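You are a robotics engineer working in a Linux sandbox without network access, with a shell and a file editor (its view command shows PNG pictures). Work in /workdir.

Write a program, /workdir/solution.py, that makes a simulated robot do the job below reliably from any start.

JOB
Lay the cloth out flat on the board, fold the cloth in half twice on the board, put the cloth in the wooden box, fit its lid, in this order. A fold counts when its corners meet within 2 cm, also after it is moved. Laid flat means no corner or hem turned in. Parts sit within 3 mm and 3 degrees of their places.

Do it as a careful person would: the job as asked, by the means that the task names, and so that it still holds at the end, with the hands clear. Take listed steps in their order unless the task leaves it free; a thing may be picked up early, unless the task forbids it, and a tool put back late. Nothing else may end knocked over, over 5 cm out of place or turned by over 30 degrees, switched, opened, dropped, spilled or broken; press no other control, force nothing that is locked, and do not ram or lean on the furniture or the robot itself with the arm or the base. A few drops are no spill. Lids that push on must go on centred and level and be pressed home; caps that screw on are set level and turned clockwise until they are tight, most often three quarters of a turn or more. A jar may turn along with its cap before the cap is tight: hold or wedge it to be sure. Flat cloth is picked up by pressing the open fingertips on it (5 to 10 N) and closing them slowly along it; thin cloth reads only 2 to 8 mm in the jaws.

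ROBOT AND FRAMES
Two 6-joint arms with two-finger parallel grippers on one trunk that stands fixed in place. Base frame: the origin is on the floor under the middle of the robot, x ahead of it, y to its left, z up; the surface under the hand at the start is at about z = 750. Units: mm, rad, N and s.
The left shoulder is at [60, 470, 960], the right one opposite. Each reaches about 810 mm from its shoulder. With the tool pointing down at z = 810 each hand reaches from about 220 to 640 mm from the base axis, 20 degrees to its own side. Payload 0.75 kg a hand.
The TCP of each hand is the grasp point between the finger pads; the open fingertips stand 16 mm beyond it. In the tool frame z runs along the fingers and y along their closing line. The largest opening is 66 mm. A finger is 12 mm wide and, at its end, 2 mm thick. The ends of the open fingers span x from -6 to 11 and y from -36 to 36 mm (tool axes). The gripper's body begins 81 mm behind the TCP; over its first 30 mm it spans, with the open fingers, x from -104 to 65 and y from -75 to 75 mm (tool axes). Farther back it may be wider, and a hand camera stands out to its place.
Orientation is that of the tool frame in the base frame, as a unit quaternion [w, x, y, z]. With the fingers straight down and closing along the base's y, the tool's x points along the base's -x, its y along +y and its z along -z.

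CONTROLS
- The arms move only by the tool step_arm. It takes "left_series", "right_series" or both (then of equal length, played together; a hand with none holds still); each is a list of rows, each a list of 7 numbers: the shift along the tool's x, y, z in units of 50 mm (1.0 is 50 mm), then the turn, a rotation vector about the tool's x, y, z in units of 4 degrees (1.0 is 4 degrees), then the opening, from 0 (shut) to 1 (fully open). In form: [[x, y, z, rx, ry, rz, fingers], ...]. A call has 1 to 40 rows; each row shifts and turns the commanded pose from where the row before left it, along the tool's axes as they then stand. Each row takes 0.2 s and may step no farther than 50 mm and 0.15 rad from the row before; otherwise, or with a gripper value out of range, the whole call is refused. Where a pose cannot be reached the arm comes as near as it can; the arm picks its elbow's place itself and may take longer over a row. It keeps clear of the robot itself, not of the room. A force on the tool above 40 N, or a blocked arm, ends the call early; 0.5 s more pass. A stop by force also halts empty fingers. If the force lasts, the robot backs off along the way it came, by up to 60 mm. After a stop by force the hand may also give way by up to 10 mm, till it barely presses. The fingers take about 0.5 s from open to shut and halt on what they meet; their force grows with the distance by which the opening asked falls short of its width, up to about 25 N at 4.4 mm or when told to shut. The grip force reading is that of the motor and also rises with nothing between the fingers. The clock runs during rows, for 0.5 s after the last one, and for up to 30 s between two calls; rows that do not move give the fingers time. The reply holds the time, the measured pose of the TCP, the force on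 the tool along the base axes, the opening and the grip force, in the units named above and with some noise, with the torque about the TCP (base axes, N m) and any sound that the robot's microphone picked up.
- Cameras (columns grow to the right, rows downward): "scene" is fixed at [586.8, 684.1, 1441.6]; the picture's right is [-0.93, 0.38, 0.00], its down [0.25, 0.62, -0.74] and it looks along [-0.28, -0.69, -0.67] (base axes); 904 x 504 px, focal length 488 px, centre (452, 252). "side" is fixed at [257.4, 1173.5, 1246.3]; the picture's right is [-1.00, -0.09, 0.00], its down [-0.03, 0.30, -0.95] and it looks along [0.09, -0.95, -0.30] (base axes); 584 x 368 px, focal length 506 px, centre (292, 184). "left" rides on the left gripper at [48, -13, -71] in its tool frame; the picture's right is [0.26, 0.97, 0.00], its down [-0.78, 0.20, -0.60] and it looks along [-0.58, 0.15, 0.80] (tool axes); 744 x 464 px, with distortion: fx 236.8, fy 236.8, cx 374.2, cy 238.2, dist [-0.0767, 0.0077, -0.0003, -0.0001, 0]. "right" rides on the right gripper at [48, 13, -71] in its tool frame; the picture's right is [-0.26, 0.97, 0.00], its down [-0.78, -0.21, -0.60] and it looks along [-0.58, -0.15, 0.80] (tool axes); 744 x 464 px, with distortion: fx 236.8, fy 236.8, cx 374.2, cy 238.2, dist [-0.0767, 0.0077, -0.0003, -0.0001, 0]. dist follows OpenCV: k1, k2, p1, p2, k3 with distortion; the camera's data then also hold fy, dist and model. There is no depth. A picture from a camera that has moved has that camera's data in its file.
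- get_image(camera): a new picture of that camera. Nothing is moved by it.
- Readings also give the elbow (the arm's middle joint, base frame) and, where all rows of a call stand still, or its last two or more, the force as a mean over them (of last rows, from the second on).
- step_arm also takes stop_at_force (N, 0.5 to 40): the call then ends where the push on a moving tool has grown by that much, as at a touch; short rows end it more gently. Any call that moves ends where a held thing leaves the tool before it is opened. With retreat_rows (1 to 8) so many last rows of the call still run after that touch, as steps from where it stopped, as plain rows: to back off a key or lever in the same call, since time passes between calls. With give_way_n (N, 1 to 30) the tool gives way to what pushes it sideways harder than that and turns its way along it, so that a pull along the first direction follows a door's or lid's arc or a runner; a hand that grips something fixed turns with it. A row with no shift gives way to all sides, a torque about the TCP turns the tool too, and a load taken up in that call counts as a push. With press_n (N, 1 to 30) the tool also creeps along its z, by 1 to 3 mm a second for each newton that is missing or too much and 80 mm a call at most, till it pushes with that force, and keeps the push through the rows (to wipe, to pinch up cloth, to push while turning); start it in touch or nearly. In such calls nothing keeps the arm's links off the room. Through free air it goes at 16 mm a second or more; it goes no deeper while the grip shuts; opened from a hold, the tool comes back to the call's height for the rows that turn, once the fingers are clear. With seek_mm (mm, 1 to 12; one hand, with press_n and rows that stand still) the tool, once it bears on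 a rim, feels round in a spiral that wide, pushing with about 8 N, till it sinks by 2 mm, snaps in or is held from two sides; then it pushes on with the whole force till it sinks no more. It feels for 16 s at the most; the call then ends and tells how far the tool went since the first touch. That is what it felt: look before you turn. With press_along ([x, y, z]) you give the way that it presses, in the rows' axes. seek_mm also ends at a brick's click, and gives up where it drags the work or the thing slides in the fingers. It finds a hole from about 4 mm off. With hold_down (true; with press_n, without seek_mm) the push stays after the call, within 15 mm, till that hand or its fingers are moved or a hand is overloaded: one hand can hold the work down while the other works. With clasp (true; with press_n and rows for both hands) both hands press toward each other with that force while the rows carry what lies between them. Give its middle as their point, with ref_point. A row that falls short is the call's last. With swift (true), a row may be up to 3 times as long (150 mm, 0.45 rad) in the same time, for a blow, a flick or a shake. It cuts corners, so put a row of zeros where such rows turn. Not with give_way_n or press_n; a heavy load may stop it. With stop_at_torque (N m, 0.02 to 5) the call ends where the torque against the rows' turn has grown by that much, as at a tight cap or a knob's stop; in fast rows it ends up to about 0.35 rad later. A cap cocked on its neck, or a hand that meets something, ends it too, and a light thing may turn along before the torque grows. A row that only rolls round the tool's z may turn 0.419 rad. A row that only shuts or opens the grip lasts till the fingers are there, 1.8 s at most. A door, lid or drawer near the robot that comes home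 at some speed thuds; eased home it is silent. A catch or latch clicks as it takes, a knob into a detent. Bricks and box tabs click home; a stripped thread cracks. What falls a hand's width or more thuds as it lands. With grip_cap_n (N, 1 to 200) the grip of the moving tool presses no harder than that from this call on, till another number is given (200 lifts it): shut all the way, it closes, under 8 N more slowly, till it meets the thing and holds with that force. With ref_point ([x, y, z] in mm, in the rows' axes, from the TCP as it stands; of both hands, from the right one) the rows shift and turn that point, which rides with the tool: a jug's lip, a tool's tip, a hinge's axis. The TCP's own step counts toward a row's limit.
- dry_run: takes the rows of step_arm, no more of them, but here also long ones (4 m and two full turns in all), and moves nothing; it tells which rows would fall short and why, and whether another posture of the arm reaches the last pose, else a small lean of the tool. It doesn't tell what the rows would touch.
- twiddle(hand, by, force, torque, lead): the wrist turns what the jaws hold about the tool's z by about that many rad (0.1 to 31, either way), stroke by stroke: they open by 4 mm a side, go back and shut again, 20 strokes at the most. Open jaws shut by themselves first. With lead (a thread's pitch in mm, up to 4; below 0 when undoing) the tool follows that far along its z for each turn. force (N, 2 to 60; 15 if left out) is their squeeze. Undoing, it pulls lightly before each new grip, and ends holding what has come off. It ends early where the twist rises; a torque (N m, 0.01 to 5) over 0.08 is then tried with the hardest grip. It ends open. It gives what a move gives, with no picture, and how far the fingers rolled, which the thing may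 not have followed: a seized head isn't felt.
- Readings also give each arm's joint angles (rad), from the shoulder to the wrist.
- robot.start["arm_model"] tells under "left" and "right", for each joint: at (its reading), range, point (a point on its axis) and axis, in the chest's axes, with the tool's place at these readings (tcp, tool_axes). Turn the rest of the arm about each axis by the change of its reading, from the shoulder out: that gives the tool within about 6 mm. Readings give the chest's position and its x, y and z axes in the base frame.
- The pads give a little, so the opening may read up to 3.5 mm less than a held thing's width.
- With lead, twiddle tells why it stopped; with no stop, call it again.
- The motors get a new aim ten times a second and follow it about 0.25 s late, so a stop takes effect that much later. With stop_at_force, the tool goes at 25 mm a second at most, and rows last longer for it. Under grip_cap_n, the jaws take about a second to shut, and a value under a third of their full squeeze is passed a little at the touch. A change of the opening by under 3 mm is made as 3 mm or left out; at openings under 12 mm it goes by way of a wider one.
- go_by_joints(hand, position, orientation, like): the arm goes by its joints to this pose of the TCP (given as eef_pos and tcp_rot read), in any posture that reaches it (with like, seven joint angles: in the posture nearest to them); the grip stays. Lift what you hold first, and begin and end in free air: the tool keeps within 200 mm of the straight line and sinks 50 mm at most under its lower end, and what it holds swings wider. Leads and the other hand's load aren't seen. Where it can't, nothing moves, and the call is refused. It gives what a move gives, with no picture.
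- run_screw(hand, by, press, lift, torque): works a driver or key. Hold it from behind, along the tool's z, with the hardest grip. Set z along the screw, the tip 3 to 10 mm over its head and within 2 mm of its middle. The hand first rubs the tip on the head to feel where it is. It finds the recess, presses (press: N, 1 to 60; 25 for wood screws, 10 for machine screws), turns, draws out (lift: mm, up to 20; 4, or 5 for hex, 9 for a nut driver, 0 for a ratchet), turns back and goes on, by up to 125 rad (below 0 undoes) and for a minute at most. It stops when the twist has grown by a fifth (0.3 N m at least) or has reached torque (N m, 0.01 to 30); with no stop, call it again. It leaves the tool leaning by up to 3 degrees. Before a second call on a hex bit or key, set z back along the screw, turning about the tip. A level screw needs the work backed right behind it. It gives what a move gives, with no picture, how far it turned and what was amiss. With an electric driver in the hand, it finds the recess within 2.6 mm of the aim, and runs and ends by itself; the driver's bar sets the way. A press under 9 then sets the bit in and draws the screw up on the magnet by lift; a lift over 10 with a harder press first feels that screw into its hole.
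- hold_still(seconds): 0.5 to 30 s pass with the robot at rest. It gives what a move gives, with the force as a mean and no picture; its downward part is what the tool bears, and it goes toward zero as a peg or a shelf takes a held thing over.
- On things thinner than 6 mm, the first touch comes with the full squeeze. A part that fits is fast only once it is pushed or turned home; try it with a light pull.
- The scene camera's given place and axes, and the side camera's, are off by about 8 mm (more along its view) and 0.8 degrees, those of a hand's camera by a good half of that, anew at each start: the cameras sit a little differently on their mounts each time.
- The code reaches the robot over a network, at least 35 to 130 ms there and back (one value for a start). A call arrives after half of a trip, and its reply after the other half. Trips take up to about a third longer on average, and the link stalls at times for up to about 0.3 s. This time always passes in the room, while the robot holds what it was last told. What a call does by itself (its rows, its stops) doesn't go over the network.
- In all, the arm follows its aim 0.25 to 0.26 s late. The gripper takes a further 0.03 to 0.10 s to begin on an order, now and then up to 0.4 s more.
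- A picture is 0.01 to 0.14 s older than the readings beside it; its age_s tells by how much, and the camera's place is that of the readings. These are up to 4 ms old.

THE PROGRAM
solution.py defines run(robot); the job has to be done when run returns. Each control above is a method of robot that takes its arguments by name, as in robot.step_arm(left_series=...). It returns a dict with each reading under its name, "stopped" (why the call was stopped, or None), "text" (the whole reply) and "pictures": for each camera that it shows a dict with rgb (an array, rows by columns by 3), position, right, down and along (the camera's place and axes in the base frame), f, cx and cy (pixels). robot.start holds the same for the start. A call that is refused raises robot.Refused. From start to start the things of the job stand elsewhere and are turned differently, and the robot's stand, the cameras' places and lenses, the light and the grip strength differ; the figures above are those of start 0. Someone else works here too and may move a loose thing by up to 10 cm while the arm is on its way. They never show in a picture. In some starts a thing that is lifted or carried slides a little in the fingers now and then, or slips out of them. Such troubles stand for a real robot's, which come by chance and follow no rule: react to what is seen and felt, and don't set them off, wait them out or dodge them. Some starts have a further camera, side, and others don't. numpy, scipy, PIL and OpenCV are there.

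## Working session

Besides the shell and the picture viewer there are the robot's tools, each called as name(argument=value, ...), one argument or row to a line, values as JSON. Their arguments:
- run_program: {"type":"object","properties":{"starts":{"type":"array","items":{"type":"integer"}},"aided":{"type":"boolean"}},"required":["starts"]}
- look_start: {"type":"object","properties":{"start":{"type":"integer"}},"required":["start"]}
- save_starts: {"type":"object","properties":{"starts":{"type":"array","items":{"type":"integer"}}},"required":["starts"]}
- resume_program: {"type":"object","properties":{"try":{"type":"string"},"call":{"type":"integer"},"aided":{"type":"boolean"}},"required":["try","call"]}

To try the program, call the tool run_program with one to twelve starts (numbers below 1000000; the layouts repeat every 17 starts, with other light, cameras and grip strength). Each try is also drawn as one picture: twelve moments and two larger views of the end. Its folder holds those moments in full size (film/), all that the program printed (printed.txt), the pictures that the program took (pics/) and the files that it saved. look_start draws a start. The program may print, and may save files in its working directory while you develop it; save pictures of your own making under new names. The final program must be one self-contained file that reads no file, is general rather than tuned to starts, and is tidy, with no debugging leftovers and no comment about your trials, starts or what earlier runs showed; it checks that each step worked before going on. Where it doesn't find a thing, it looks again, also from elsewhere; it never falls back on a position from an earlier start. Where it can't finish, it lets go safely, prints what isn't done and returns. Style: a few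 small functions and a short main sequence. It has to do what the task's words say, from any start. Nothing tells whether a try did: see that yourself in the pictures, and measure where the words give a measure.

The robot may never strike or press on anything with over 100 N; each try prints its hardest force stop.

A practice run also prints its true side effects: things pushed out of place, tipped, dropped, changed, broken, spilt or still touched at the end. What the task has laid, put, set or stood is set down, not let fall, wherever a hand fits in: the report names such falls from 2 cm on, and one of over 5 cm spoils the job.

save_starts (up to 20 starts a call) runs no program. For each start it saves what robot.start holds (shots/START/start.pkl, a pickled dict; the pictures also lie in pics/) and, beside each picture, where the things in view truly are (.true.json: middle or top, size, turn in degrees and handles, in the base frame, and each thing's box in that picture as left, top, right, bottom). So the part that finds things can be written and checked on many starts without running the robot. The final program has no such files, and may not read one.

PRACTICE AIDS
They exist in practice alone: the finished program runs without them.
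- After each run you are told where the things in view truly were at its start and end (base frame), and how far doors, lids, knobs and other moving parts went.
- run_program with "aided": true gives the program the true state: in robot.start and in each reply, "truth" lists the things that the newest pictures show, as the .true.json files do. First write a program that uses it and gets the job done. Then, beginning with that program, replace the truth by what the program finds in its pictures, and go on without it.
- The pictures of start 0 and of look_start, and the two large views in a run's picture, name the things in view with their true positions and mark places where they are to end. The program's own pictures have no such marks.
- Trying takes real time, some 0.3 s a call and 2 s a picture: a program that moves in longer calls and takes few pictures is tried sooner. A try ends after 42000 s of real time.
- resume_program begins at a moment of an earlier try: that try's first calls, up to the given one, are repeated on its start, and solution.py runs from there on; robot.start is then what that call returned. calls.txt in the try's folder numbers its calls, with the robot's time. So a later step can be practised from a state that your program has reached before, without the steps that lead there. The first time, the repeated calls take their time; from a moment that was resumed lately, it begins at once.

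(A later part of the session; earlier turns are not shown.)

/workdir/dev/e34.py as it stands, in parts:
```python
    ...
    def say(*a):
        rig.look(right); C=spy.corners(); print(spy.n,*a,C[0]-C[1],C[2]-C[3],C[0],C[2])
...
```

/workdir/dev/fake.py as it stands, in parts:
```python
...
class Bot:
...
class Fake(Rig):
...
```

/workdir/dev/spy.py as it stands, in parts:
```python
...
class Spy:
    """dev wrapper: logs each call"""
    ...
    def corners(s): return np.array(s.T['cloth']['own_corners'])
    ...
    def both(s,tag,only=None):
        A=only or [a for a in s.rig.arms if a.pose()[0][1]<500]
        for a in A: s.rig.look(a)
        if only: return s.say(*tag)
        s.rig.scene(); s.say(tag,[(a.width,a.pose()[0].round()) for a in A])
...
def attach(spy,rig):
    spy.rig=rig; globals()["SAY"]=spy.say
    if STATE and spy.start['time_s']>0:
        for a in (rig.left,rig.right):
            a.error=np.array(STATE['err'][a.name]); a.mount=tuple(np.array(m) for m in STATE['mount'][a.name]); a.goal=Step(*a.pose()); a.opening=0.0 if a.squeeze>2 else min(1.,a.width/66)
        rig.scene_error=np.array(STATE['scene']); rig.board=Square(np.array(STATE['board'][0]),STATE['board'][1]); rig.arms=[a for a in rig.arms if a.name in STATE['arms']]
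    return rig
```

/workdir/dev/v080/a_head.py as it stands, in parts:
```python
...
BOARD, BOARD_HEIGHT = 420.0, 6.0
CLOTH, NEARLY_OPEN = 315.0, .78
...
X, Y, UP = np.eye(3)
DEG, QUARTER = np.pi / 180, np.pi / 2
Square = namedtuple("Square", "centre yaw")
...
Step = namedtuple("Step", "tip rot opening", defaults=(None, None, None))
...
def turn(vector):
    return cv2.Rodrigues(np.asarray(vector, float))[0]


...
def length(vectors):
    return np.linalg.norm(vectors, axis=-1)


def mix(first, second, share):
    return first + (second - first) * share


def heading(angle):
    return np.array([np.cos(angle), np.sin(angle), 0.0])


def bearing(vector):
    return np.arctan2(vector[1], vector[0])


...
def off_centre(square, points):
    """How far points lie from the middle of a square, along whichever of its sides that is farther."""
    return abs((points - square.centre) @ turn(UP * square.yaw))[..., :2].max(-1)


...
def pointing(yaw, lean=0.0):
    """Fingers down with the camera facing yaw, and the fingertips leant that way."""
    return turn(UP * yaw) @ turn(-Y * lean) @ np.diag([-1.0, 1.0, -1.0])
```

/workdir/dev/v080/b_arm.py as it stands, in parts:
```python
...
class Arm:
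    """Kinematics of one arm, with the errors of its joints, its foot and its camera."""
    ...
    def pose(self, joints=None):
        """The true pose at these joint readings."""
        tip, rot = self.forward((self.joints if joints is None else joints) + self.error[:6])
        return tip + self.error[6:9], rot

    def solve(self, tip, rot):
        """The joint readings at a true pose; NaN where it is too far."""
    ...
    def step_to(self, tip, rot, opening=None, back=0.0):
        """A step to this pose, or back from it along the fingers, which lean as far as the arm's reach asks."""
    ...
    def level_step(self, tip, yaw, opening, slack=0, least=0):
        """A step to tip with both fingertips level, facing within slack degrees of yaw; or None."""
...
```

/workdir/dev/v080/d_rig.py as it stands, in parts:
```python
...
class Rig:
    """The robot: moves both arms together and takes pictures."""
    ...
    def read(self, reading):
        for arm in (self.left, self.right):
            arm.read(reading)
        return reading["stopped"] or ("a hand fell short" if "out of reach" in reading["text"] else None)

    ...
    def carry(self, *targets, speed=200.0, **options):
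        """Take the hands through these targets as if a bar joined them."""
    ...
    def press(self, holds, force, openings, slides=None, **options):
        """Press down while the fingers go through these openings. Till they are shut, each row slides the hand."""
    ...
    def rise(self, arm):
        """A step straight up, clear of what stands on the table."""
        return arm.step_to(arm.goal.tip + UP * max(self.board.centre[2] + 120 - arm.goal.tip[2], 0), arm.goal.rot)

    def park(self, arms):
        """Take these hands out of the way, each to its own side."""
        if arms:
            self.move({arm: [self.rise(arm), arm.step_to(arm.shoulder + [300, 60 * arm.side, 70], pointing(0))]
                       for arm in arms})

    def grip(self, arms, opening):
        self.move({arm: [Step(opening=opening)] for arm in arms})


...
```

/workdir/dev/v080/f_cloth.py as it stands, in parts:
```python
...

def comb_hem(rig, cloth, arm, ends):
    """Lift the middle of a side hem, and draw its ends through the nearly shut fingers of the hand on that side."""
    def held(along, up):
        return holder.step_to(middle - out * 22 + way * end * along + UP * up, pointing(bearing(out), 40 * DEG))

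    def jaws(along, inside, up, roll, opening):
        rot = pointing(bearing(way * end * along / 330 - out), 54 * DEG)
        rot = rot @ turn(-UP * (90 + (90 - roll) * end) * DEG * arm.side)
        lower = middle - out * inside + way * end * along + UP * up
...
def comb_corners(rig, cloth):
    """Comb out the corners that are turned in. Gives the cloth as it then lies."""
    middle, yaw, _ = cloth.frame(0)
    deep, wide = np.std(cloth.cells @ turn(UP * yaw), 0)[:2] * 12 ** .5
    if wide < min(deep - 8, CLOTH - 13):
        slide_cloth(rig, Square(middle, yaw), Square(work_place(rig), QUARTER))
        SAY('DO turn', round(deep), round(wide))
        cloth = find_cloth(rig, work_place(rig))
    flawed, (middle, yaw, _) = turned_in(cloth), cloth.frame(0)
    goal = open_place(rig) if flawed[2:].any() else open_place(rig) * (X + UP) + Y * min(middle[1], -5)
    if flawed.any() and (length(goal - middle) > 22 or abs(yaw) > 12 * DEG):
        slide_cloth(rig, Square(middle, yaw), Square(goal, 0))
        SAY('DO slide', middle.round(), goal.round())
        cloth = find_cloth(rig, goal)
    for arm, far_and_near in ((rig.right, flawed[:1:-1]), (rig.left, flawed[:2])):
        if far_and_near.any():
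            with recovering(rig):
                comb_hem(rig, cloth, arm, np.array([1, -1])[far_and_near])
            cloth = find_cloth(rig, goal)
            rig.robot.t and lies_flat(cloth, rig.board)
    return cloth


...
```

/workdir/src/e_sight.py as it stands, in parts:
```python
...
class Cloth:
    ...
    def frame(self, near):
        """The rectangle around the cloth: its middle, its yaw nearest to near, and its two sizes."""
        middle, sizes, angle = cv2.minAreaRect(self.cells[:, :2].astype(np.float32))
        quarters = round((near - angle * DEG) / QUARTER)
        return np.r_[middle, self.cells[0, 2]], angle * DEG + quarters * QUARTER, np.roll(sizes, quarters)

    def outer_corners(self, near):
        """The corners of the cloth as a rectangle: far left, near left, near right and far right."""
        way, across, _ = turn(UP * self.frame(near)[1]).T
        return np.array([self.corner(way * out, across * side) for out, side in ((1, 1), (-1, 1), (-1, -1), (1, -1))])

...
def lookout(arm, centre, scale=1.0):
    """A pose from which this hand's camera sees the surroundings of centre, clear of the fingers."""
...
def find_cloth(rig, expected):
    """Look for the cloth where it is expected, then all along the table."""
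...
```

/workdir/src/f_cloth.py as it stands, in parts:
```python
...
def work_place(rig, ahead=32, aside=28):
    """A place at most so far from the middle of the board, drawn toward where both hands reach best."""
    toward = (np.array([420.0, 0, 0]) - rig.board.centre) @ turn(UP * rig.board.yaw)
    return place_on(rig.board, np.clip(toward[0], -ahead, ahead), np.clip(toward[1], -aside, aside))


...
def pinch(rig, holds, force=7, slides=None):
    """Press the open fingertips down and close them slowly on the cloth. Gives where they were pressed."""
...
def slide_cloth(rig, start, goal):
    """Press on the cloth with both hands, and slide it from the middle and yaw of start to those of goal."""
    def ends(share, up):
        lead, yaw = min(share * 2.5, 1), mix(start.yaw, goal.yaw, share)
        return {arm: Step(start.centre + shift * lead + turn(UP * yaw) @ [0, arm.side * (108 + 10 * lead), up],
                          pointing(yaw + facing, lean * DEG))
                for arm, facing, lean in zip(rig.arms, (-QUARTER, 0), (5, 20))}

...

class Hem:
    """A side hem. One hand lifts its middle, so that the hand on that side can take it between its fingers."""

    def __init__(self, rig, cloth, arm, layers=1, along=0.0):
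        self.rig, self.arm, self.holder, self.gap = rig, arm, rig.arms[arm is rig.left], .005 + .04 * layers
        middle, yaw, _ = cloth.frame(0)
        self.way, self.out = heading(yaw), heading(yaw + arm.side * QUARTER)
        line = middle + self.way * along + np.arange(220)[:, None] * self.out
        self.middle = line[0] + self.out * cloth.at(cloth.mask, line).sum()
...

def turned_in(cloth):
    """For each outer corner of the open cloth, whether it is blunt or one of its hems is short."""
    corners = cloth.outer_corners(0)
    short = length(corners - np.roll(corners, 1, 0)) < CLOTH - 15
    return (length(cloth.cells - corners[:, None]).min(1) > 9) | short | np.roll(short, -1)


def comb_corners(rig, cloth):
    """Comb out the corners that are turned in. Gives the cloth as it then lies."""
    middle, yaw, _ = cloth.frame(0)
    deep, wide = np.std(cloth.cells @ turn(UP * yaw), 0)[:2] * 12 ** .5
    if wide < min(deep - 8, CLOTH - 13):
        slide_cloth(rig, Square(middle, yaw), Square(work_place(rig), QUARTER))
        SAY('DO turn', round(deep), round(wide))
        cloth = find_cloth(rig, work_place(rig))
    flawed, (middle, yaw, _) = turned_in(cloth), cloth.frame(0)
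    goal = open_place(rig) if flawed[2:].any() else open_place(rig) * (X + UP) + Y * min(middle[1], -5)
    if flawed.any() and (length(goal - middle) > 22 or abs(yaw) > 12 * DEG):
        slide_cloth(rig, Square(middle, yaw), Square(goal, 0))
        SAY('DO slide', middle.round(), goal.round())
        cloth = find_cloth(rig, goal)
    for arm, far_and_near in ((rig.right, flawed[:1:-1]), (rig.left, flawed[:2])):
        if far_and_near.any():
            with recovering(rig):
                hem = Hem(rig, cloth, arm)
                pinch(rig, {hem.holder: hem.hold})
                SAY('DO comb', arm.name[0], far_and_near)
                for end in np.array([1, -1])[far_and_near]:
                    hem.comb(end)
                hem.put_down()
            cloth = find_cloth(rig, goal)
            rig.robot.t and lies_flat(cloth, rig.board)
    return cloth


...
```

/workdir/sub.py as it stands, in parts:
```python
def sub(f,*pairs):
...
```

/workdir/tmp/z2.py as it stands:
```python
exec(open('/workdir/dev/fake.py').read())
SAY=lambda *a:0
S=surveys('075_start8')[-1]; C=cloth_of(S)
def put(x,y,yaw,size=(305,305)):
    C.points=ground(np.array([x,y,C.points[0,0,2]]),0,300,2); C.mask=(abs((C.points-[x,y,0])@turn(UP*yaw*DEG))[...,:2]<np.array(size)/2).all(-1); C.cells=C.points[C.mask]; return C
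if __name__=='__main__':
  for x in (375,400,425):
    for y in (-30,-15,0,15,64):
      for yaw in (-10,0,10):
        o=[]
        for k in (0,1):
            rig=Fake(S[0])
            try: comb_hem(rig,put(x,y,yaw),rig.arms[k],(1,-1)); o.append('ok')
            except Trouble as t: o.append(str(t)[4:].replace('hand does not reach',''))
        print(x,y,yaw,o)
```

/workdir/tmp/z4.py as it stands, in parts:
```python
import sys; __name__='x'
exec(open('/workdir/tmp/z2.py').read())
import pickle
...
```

View /workdir/tmp/a.png

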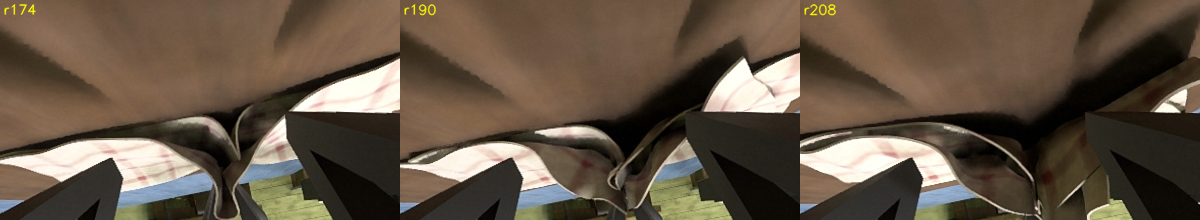

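```bash
cd /workdir; cp dev/f2.py dev/f2_tent.py; cp dev/v080/f_cloth.py tmp/f_old.py; python3 - <<'E'
from sub import sub
old=open('tmp/f_old.py').read(); comb=old[old.index('def comb_hem'):old.index('def turned_in')]
sub('src/f_cloth.py',('class Hem','def turned_in'),comb,('                hem = Hem(rig, cloth, arm)','            cloth = find_cloth(rig, goal)\n            rig.robot.t'),'''                comb_hem(rig, cloth, arm, np.array([1, -1])[far_and_near])
''','(-QUARTER, 0), (5, 20)','(0, QUARTER), (20, 5)','Square(work_place(rig), QUARTER)','Square(work_place(rig), -QUARTER)',
'if wide < min(deep - 8, CLOTH - 13):','if wide < min(deep - 8, CLOTH - 13) and off_centre(rig.board, middle) < 55:')
E
cat > dev/f2.py <<'E'
def crease(rig, cloth):
    """Press the first fold flat, so that its two layers keep together."""
    near, far = cloth.outer_corners(0)[2:] + Y * 6
    rot = pointing(bearing(far - near) + QUARTER, 15 * DEG)
    rig.park([rig.left])
    rig.move({rig.right: [rig.right.step_to(mix(near, far, share) + UP * up, rot, 1.0)
                          for share in (.135, .237, .446, .554, .763, .865) for up in (45, 15, -9, -9, 45)]}, 150)


def nudge(rig, arm, rot, shift):
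    """Slide a hand that presses on the cloth, till it has got there."""
    goal = arm.pose()[0] + shift
    for _ in range(4):
        left = (goal - arm.pose()[0]) * (X + Y)
        SAY('nudge', left)
        if left @ shift < 1.5 * length(shift):
            break
        rows = int(length(left) / 10) + 3
        rig.press({arm: Step(rot=rot)}, 5, [1.0] * rows, {arm: left / rows})


def sideways(yaw, roll=0, lean=54):
    """The left hand pointing across yaw, one finger above the other, and rolled forward by so many degrees."""
    return pointing(yaw - QUARTER, lean * DEG) @ turn(-UP * (90 + roll) * DEG)


def take_corners(rig, cloth):
    """Push the strip's near corners out over the left edge of the board, and take them by their faces."""
    def jaws(inside, up, opening, lean=54):
        rot = sideways(rig.board.yaw, 0, lean)
        return Step(edge - across * inside + UP * up + rot[:, 1] * np.sign(rot[2, 1]) * opening * 33, rot, opening)

    (left, right), (way, across, _) = rig.arms, turn(UP * rig.board.yaw).T
    hem = cloth.outer_corners(0)[1] + way * 30
    edge = hem + across * (BOARD / 2 - (hem - rig.board.centre) @ across)
    hold = right.level_step(hem + way * 22 - across * 80, bearing(across), 1.0, 30, 30)
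    rig.move({right: [Step(hold.tip + UP * up, hold.rot, 1.0) for up in (60, 25, 10)], left: [jaws(-50, 70, 1.0)]}, 150)
    rig.press({right: hold}, 5, [1.0] * 8)
    SAY('over', (hem - edge) @ across)
    nudge(rig, right, hold.rot, edge + across * 14 - hem)
    rig.move({left: [jaws(-32, up, 1.0, 58) for up in (20, -2)]}, 100)
    rig.press({left: left.goal}, 2, [1.0] * 6)
    rig.robot.both(('down', left.pose()[0] - jaws(0, -6, 1.0, 58).tip), [left])
    rig.press({left: left.goal}, 2, [1.0] * 7, {left: -across * 5})
    rig.robot.both(('at edge', left.pose()[0] - jaws(0, -6, 1.0, 58).tip), [left])
    rig.move({left: [jaws(-4, 10, 1.0, 58), jaws(6, 14, .9, 57)]}, 50)
    rig.robot.both(('up',), [left])
    rig.move({left: [jaws(26, 12, .6), jaws(26, 14, .15)]}, 50)
    rig.move({left: [Step(opening=0.0), Step(), Step()]}, grip_cap_n=10)
    rig.robot.both(('gripped', left.width, left.squeeze), [left])
    rig.move({right: [rig.rise(right)]})


def second_fold(rig, cloth):
    """Carry the near end of the strip over to its far end."""
    (left, right), (way, across, _) = rig.arms, turn(UP * cloth.frame(0)[1]).T
    take_corners(rig, cloth)
    tip, rot = left.pose()
    rig.move({right: [lookout(right, tip - across * 30, .55), Step()]})
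    view = rig.look(right)
    cloth = Cloth([view], tip, rig.board, 170)
    ray = cloth.cells[(cloth.cells @ (across - way)).argmax()] - view.place
    held = (view.place + ray * ((tip - view.place) @ rot[:, 1]) / (ray @ rot[:, 1]) - tip) @ rot
    corner = cloth.corner(-way, -across)
    C = rig.robot.corners() + rig.board.centre - rig.robot.T['board']['top']
    SAY('crease corner', corner, 'held', held, ((C[length(C - tip) < 120] - tip) @ rot).round().tolist())
    hold = right.level_step(corner + way * 18 + across * 20, bearing(across), .72, 20, 30)
    pinch(rig, {right: hold}, 10, {right: 2 * way})
    rig.robot.both('pinched')
    span = (right.goal.tip - tip) @ across

    def over(place, up, roll):
        return {right: Step(place + UP * (up + roll / 12) + across * span - way * roll / 9, hold.rot),
                left: Step(place + UP * up, sideways(bearing(way), roll, 54 + 24 * np.sin(roll * DEG) ** 2))}

    start = tip - UP * 14
    rig.carry(*(over(start + way * ahead, up, roll) for ahead, up, roll in ((10, 55, 25), (20, 105, 55), (30, 140, 85))), speed=120)
    rig.robot.both('top')
    lower = Cloth([rig.look(right)], start + way * 200, rig.board, 150).corner(way, across)
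    SAY('lower', lower)
    end = lower - held[0] * way + held[2] * across
    rig.carry(*(over(end - way * short, up, roll) for short, up, roll in (
        (90, 110, 115), (45, 75, 150), (20, 45, 175), (6, 20, 180))), speed=100)
    rig.robot.both('laid')
    rig.grip([right], 1.0)
    at = right.goal.tip - UP * 35
    rig.move({right: [right.step_to(at + way * ahead + UP * up, hold.rot, opening) for ahead, up, opening in (
        (0, 70, 1), (-30, 70, .1), (-30, 19, .1), (16, 18, .1), (50, 16, .1), (30, 60, .1))]}, 80)
    rig.robot.both('stroked')
    end = over(end, 15, 180)[left]
    rig.move({left: [end]}, 40)
    rig.robot.both(('end', left.pose()[0], end.tip), [left])
    rig.move({left: [Step(end.tip + UP * 4 - across * 3, end.rot, .2), Step(), Step()]}, grip_cap_n=200)
    rig.move({left: [left.step_to(end.tip + across * out + UP * up, end.rot) for out, up in ((25, 2), (65, 0), (75, 60))]}, 60)
    rig.robot.both('out')
E
cat > dev/e32.py <<'E'
P={}
def run(robot):
    spy=Spy(robot); rig=attach(spy,Rig(spy))
    try:
        cloth=find_cloth(rig,work_place(rig)); spy.say('start')
        m,yaw,sz=cloth.frame(0); goal=work_place(rig,45,0)+heading(rig.board.yaw+QUARTER)*125-X*10
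        if sz[1]>sz[0]:
            slide_cloth(rig,Square(m,yaw),Square(goal,rig.board.yaw-QUARTER)); cloth=find_cloth(rig,goal); spy.say('slid',goal,cloth.frame(0))
            crease(rig,cloth); cloth=find_cloth(rig,goal)
        second_fold(rig,cloth)
        cloth=find_cloth(rig,goal); spy.say('end',cloth.frame(0))
    except Exception: import traceback; spy.say(traceback.format_exc()[-300:])
    print(' '*3000)
E
cat > tmp/z3.py <<'E'
import sys; __name__='x'
exec(open('/workdir/tmp/z2.py').read())
exec(open('/workdir/dev/f2.py').read())
class V0: place=np.array([300.,0,1000])
Bot.T={'board':{'top':np.zeros(3)}}
Arm.pose=lambda s,j=None,f=Arm.pose: f(s,j)
class Fake2(Fake):
    def look(s,a): return V0
    def move(s,paths,*a,**k):
        Fake.move(s,paths,*a,**k)
        for arm in paths:
            for st in paths[arm]:
                if st.tip is not None and V and arm is s.left: print(st.tip.round(), (arm.solve(*st[:2])/DEG).round(), st.rot[:,2].round(2), 'low',np.delete((st.tip+Arm.BODY@st.rot.T)[:,2],[0,6]).min().round()-rig.board.centre[2].round())
Cloth=lambda *a:C
for x,y,V in ((431,-74,1),(369,-1,0),(454,-1,0),(454,-149,0),(369,-149,0)):
    rig=Fake2(S[0]); print(x,y); rig.board=Square(np.array([x,y,rig.board.centre[2]]),0); g=work_place(rig,45,0)+Y*135
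    try:
        slide_cloth(rig,Square(work_place(rig),0),Square(g,-QUARTER)); crease(rig,put(*g[:2],0,(322,160)))
        second_fold(rig,put(g[0]-25,g[1]+9,0,(272,160)))
    except Trouble as t: print(t, traceback.extract_tb(t.__traceback__)[1].line)
E
python3 tmp/z3.py | tail -42
```

```text
[420.  62. 797.] [-54.  41.  78.  19.  52. -65.] [ 0.3  0.  -0.9] low 124.0
[420.  62. 750.] [-54.  46.  79.  21.  47. -68.] [ 0.3  0.  -0.9] low 77.0
[437.  94. 743.] [-49.  43.  86.  20.  38. -56.] [ 0.3 -0.1 -0.9] low 70.0
[455. 124. 736.] [-44.  41.  91.  16.  31. -40.] [ 0.3 -0.1 -0.9] low 63.0
[472. 151. 736.] [-38.  40.  94.   7.  28. -19.] [ 0.3 -0.2 -0.9] low 63.0
[489. 174. 736.] [-33.  40.  94.  -4.  27.   5.] [ 0.3 -0.2 -0.9] low 63.0
[515. 148. 736.] [-31.  46.  82. -16.  35.  33.] [ 0.2 -0.3 -0.9] low 63.0
[532. 115. 736.] [-31.  53.  66. -20.  47.  52.] [ 0.1 -0.3 -0.9] low 63.0
[538.  79. 736.] [-32.  63.  45. -22.  62.  66.] [ 0.  -0.3 -0.9] low 63.0
[538.  79. 854.] [-32.  54.  40. -20.  76.  61.] [ 0.  -0.3 -0.9] low 181.0
[ 360.  530. 1030.] [ 12. -10. 102.  -2.  88.  12.] [ 0.  0. -1.] low 376.0
[290. 167. 832.] [ -28.   16.  138. -101.   47.   61.] [ 0.  -0.8 -0.6] low 90.0
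[290. 151. 784.] [ -29.   30.  136. -114.   54.   77.] [ 0.  -0.8 -0.5] low 34.0
[290. 151. 762.] [ -29.   35.  135. -117.   55.   81.] [ 0.  -0.8 -0.5] low 12.0
[290. 123. 774.] [ -34.   33.  132. -119.   52.   77.] [ 0.  -0.8 -0.5] low 24.0
[290. 114. 775.] [ -36.   32.  131. -119.   50.   75.] [ 0.  -0.8 -0.5] low 27.0
[290.  98. 764.] [ -39.   34.  128. -120.   46.   72.] [ 0.  -0.8 -0.6] low 22.0
[290. 107. 754.] [ -38.   35.  129. -121.   47.   75.] [ 0.  -0.8 -0.6] low 12.0
[295. 107. 774.] [ -37.   33.  129. -118.   49.   60.] [-0.  -0.8 -0.6] low 27.0
[300. 107. 795.] [ -35.   30.  129. -116.   50.   45.] [ 0.  -0.8 -0.5] low 42.0
[305. 107. 820.] [ -33.   29.  130. -114.   56.   30.] [-0.  -0.9 -0.4] low 51.0
[310. 107. 845.] [ -31.   28.  130. -116.   62.   16.] [ 0.  -0.9 -0.3] low 51.0
[315. 107. 862.] [ -30.   27.  130. -115.   66.   -0.] [-0.  -1.  -0.3] low 54.0
[320. 107. 880.] [ -29.   27.  130. -116.   69.  -15.] [ 0.  -1.  -0.2] low 63.0
[368. 115. 863.] [ -24.   32.  121. -109.   68.  -35.] [ 0.  -1.  -0.2] low 50.0
[416. 122. 846.] [ -21.   37.  110. -102.   67.  -56.] [ 0.  -1.  -0.3] low 39.0
[439. 122. 828.] [-21.  38. 105. -97.  60. -80.] [ 0.  -0.9 -0.4] low 47.0
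[461. 122. 811.] [ -21.   41.   98.  -87.   56. -107.] [ 0.  -0.9 -0.5] low 55.0
[474. 122. 796.] [ -21.   43.   94.  -83.   54. -122.] [ 0.  -0.8 -0.5] low 46.0
[486. 122. 781.] [ -21.   46.   90.  -79.   52. -139.] [ 0.  -0.8 -0.6] low 39.0
[500. 122. 756.] [ -20.   51.   85.  -78.   53. -144.] [ 0.  -0.8 -0.6] low 14.0
[506. 122. 751.] [ -20.   53.   83.  -78.   53. -144.] [ 0.  -0.8 -0.6] low 9.0
[506. 119. 755.] [ -21.   52.   82.  -78.   53. -145.] [ 0.  -0.8 -0.6] low 13.0
[506. 147. 753.] [ -17.   51.   85.  -77.   54. -142.] [ 0.  -0.8 -0.6] low 11.0
[506. 187. 751.] [ -13.   50.   89.  -76.   57. -139.] [ 0.  -0.8 -0.6] low 9.0
[506. 197. 811.] [ -11.   41.   91.  -71.   60. -145.] [ 0.  -0.8 -0.6] low 69.0
369 -1
the right hand does not reach [524. 106. 752.] 
454 -1
the right hand does not reach [529. 106. 752.] 
454 -149
369 -149
```

```bash
cd /workdir && ls && ls src dev | head -100 && wc -l src/*.py dev/f2.py dev/e32.py
```

```text
__pycache__
dev
geo.py
last
lg
mk.py
mk.sh
mont.py
pc
pf
pics
pp
pq
pr
ps
pt
pw
runs
shots
solution.py
src
start0
sub.py
tmp
dev:
air.py
base.py
bk.py
bkv.py
e1.py
e10.py
e11.py
e12.py
e13.py
e14.py
e15.py
e16.py
e17.py
e18.py
e19.py
e2.py
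e20.py
e21.py
e22.py
e23.py
e24.py
e25.py
e26.py
e27.py
e28.py
e3.py
e30.py
e31.py
e32.py
e33.py
e34.py
e4.py
e5.py
e6.py
e7.py
e8.py
e9.py
f2.py
f2_tent.py
fake.py
hem.py
kin.py
off.py
old_carryover.py
old_esight.py
old_fcloth.py
old_fcloth2.py
old_fcloth3.py
old_gfold.py
old_gfold2.py
old_gfold3.py
prim.py
spy.py
v054
v066
v070
v080
vis.py

src:
a_head.py
b_arm.py
c_view.py
d_rig.py
e_sight.py
f_cloth.py
g_fold.py
h_box.py
i_main.py
   82 src/a_head.py
  130 src/b_arm.py
  131 src/c_view.py
  157 src/d_rig.py
  117 src/e_sight.py
  332 src/f_cloth.py
   75 src/g_fold.py
  107 src/h_box.py
   51 src/i_main.py
   95 dev/f2.py
   13 dev/e32.py
 1290 total
```

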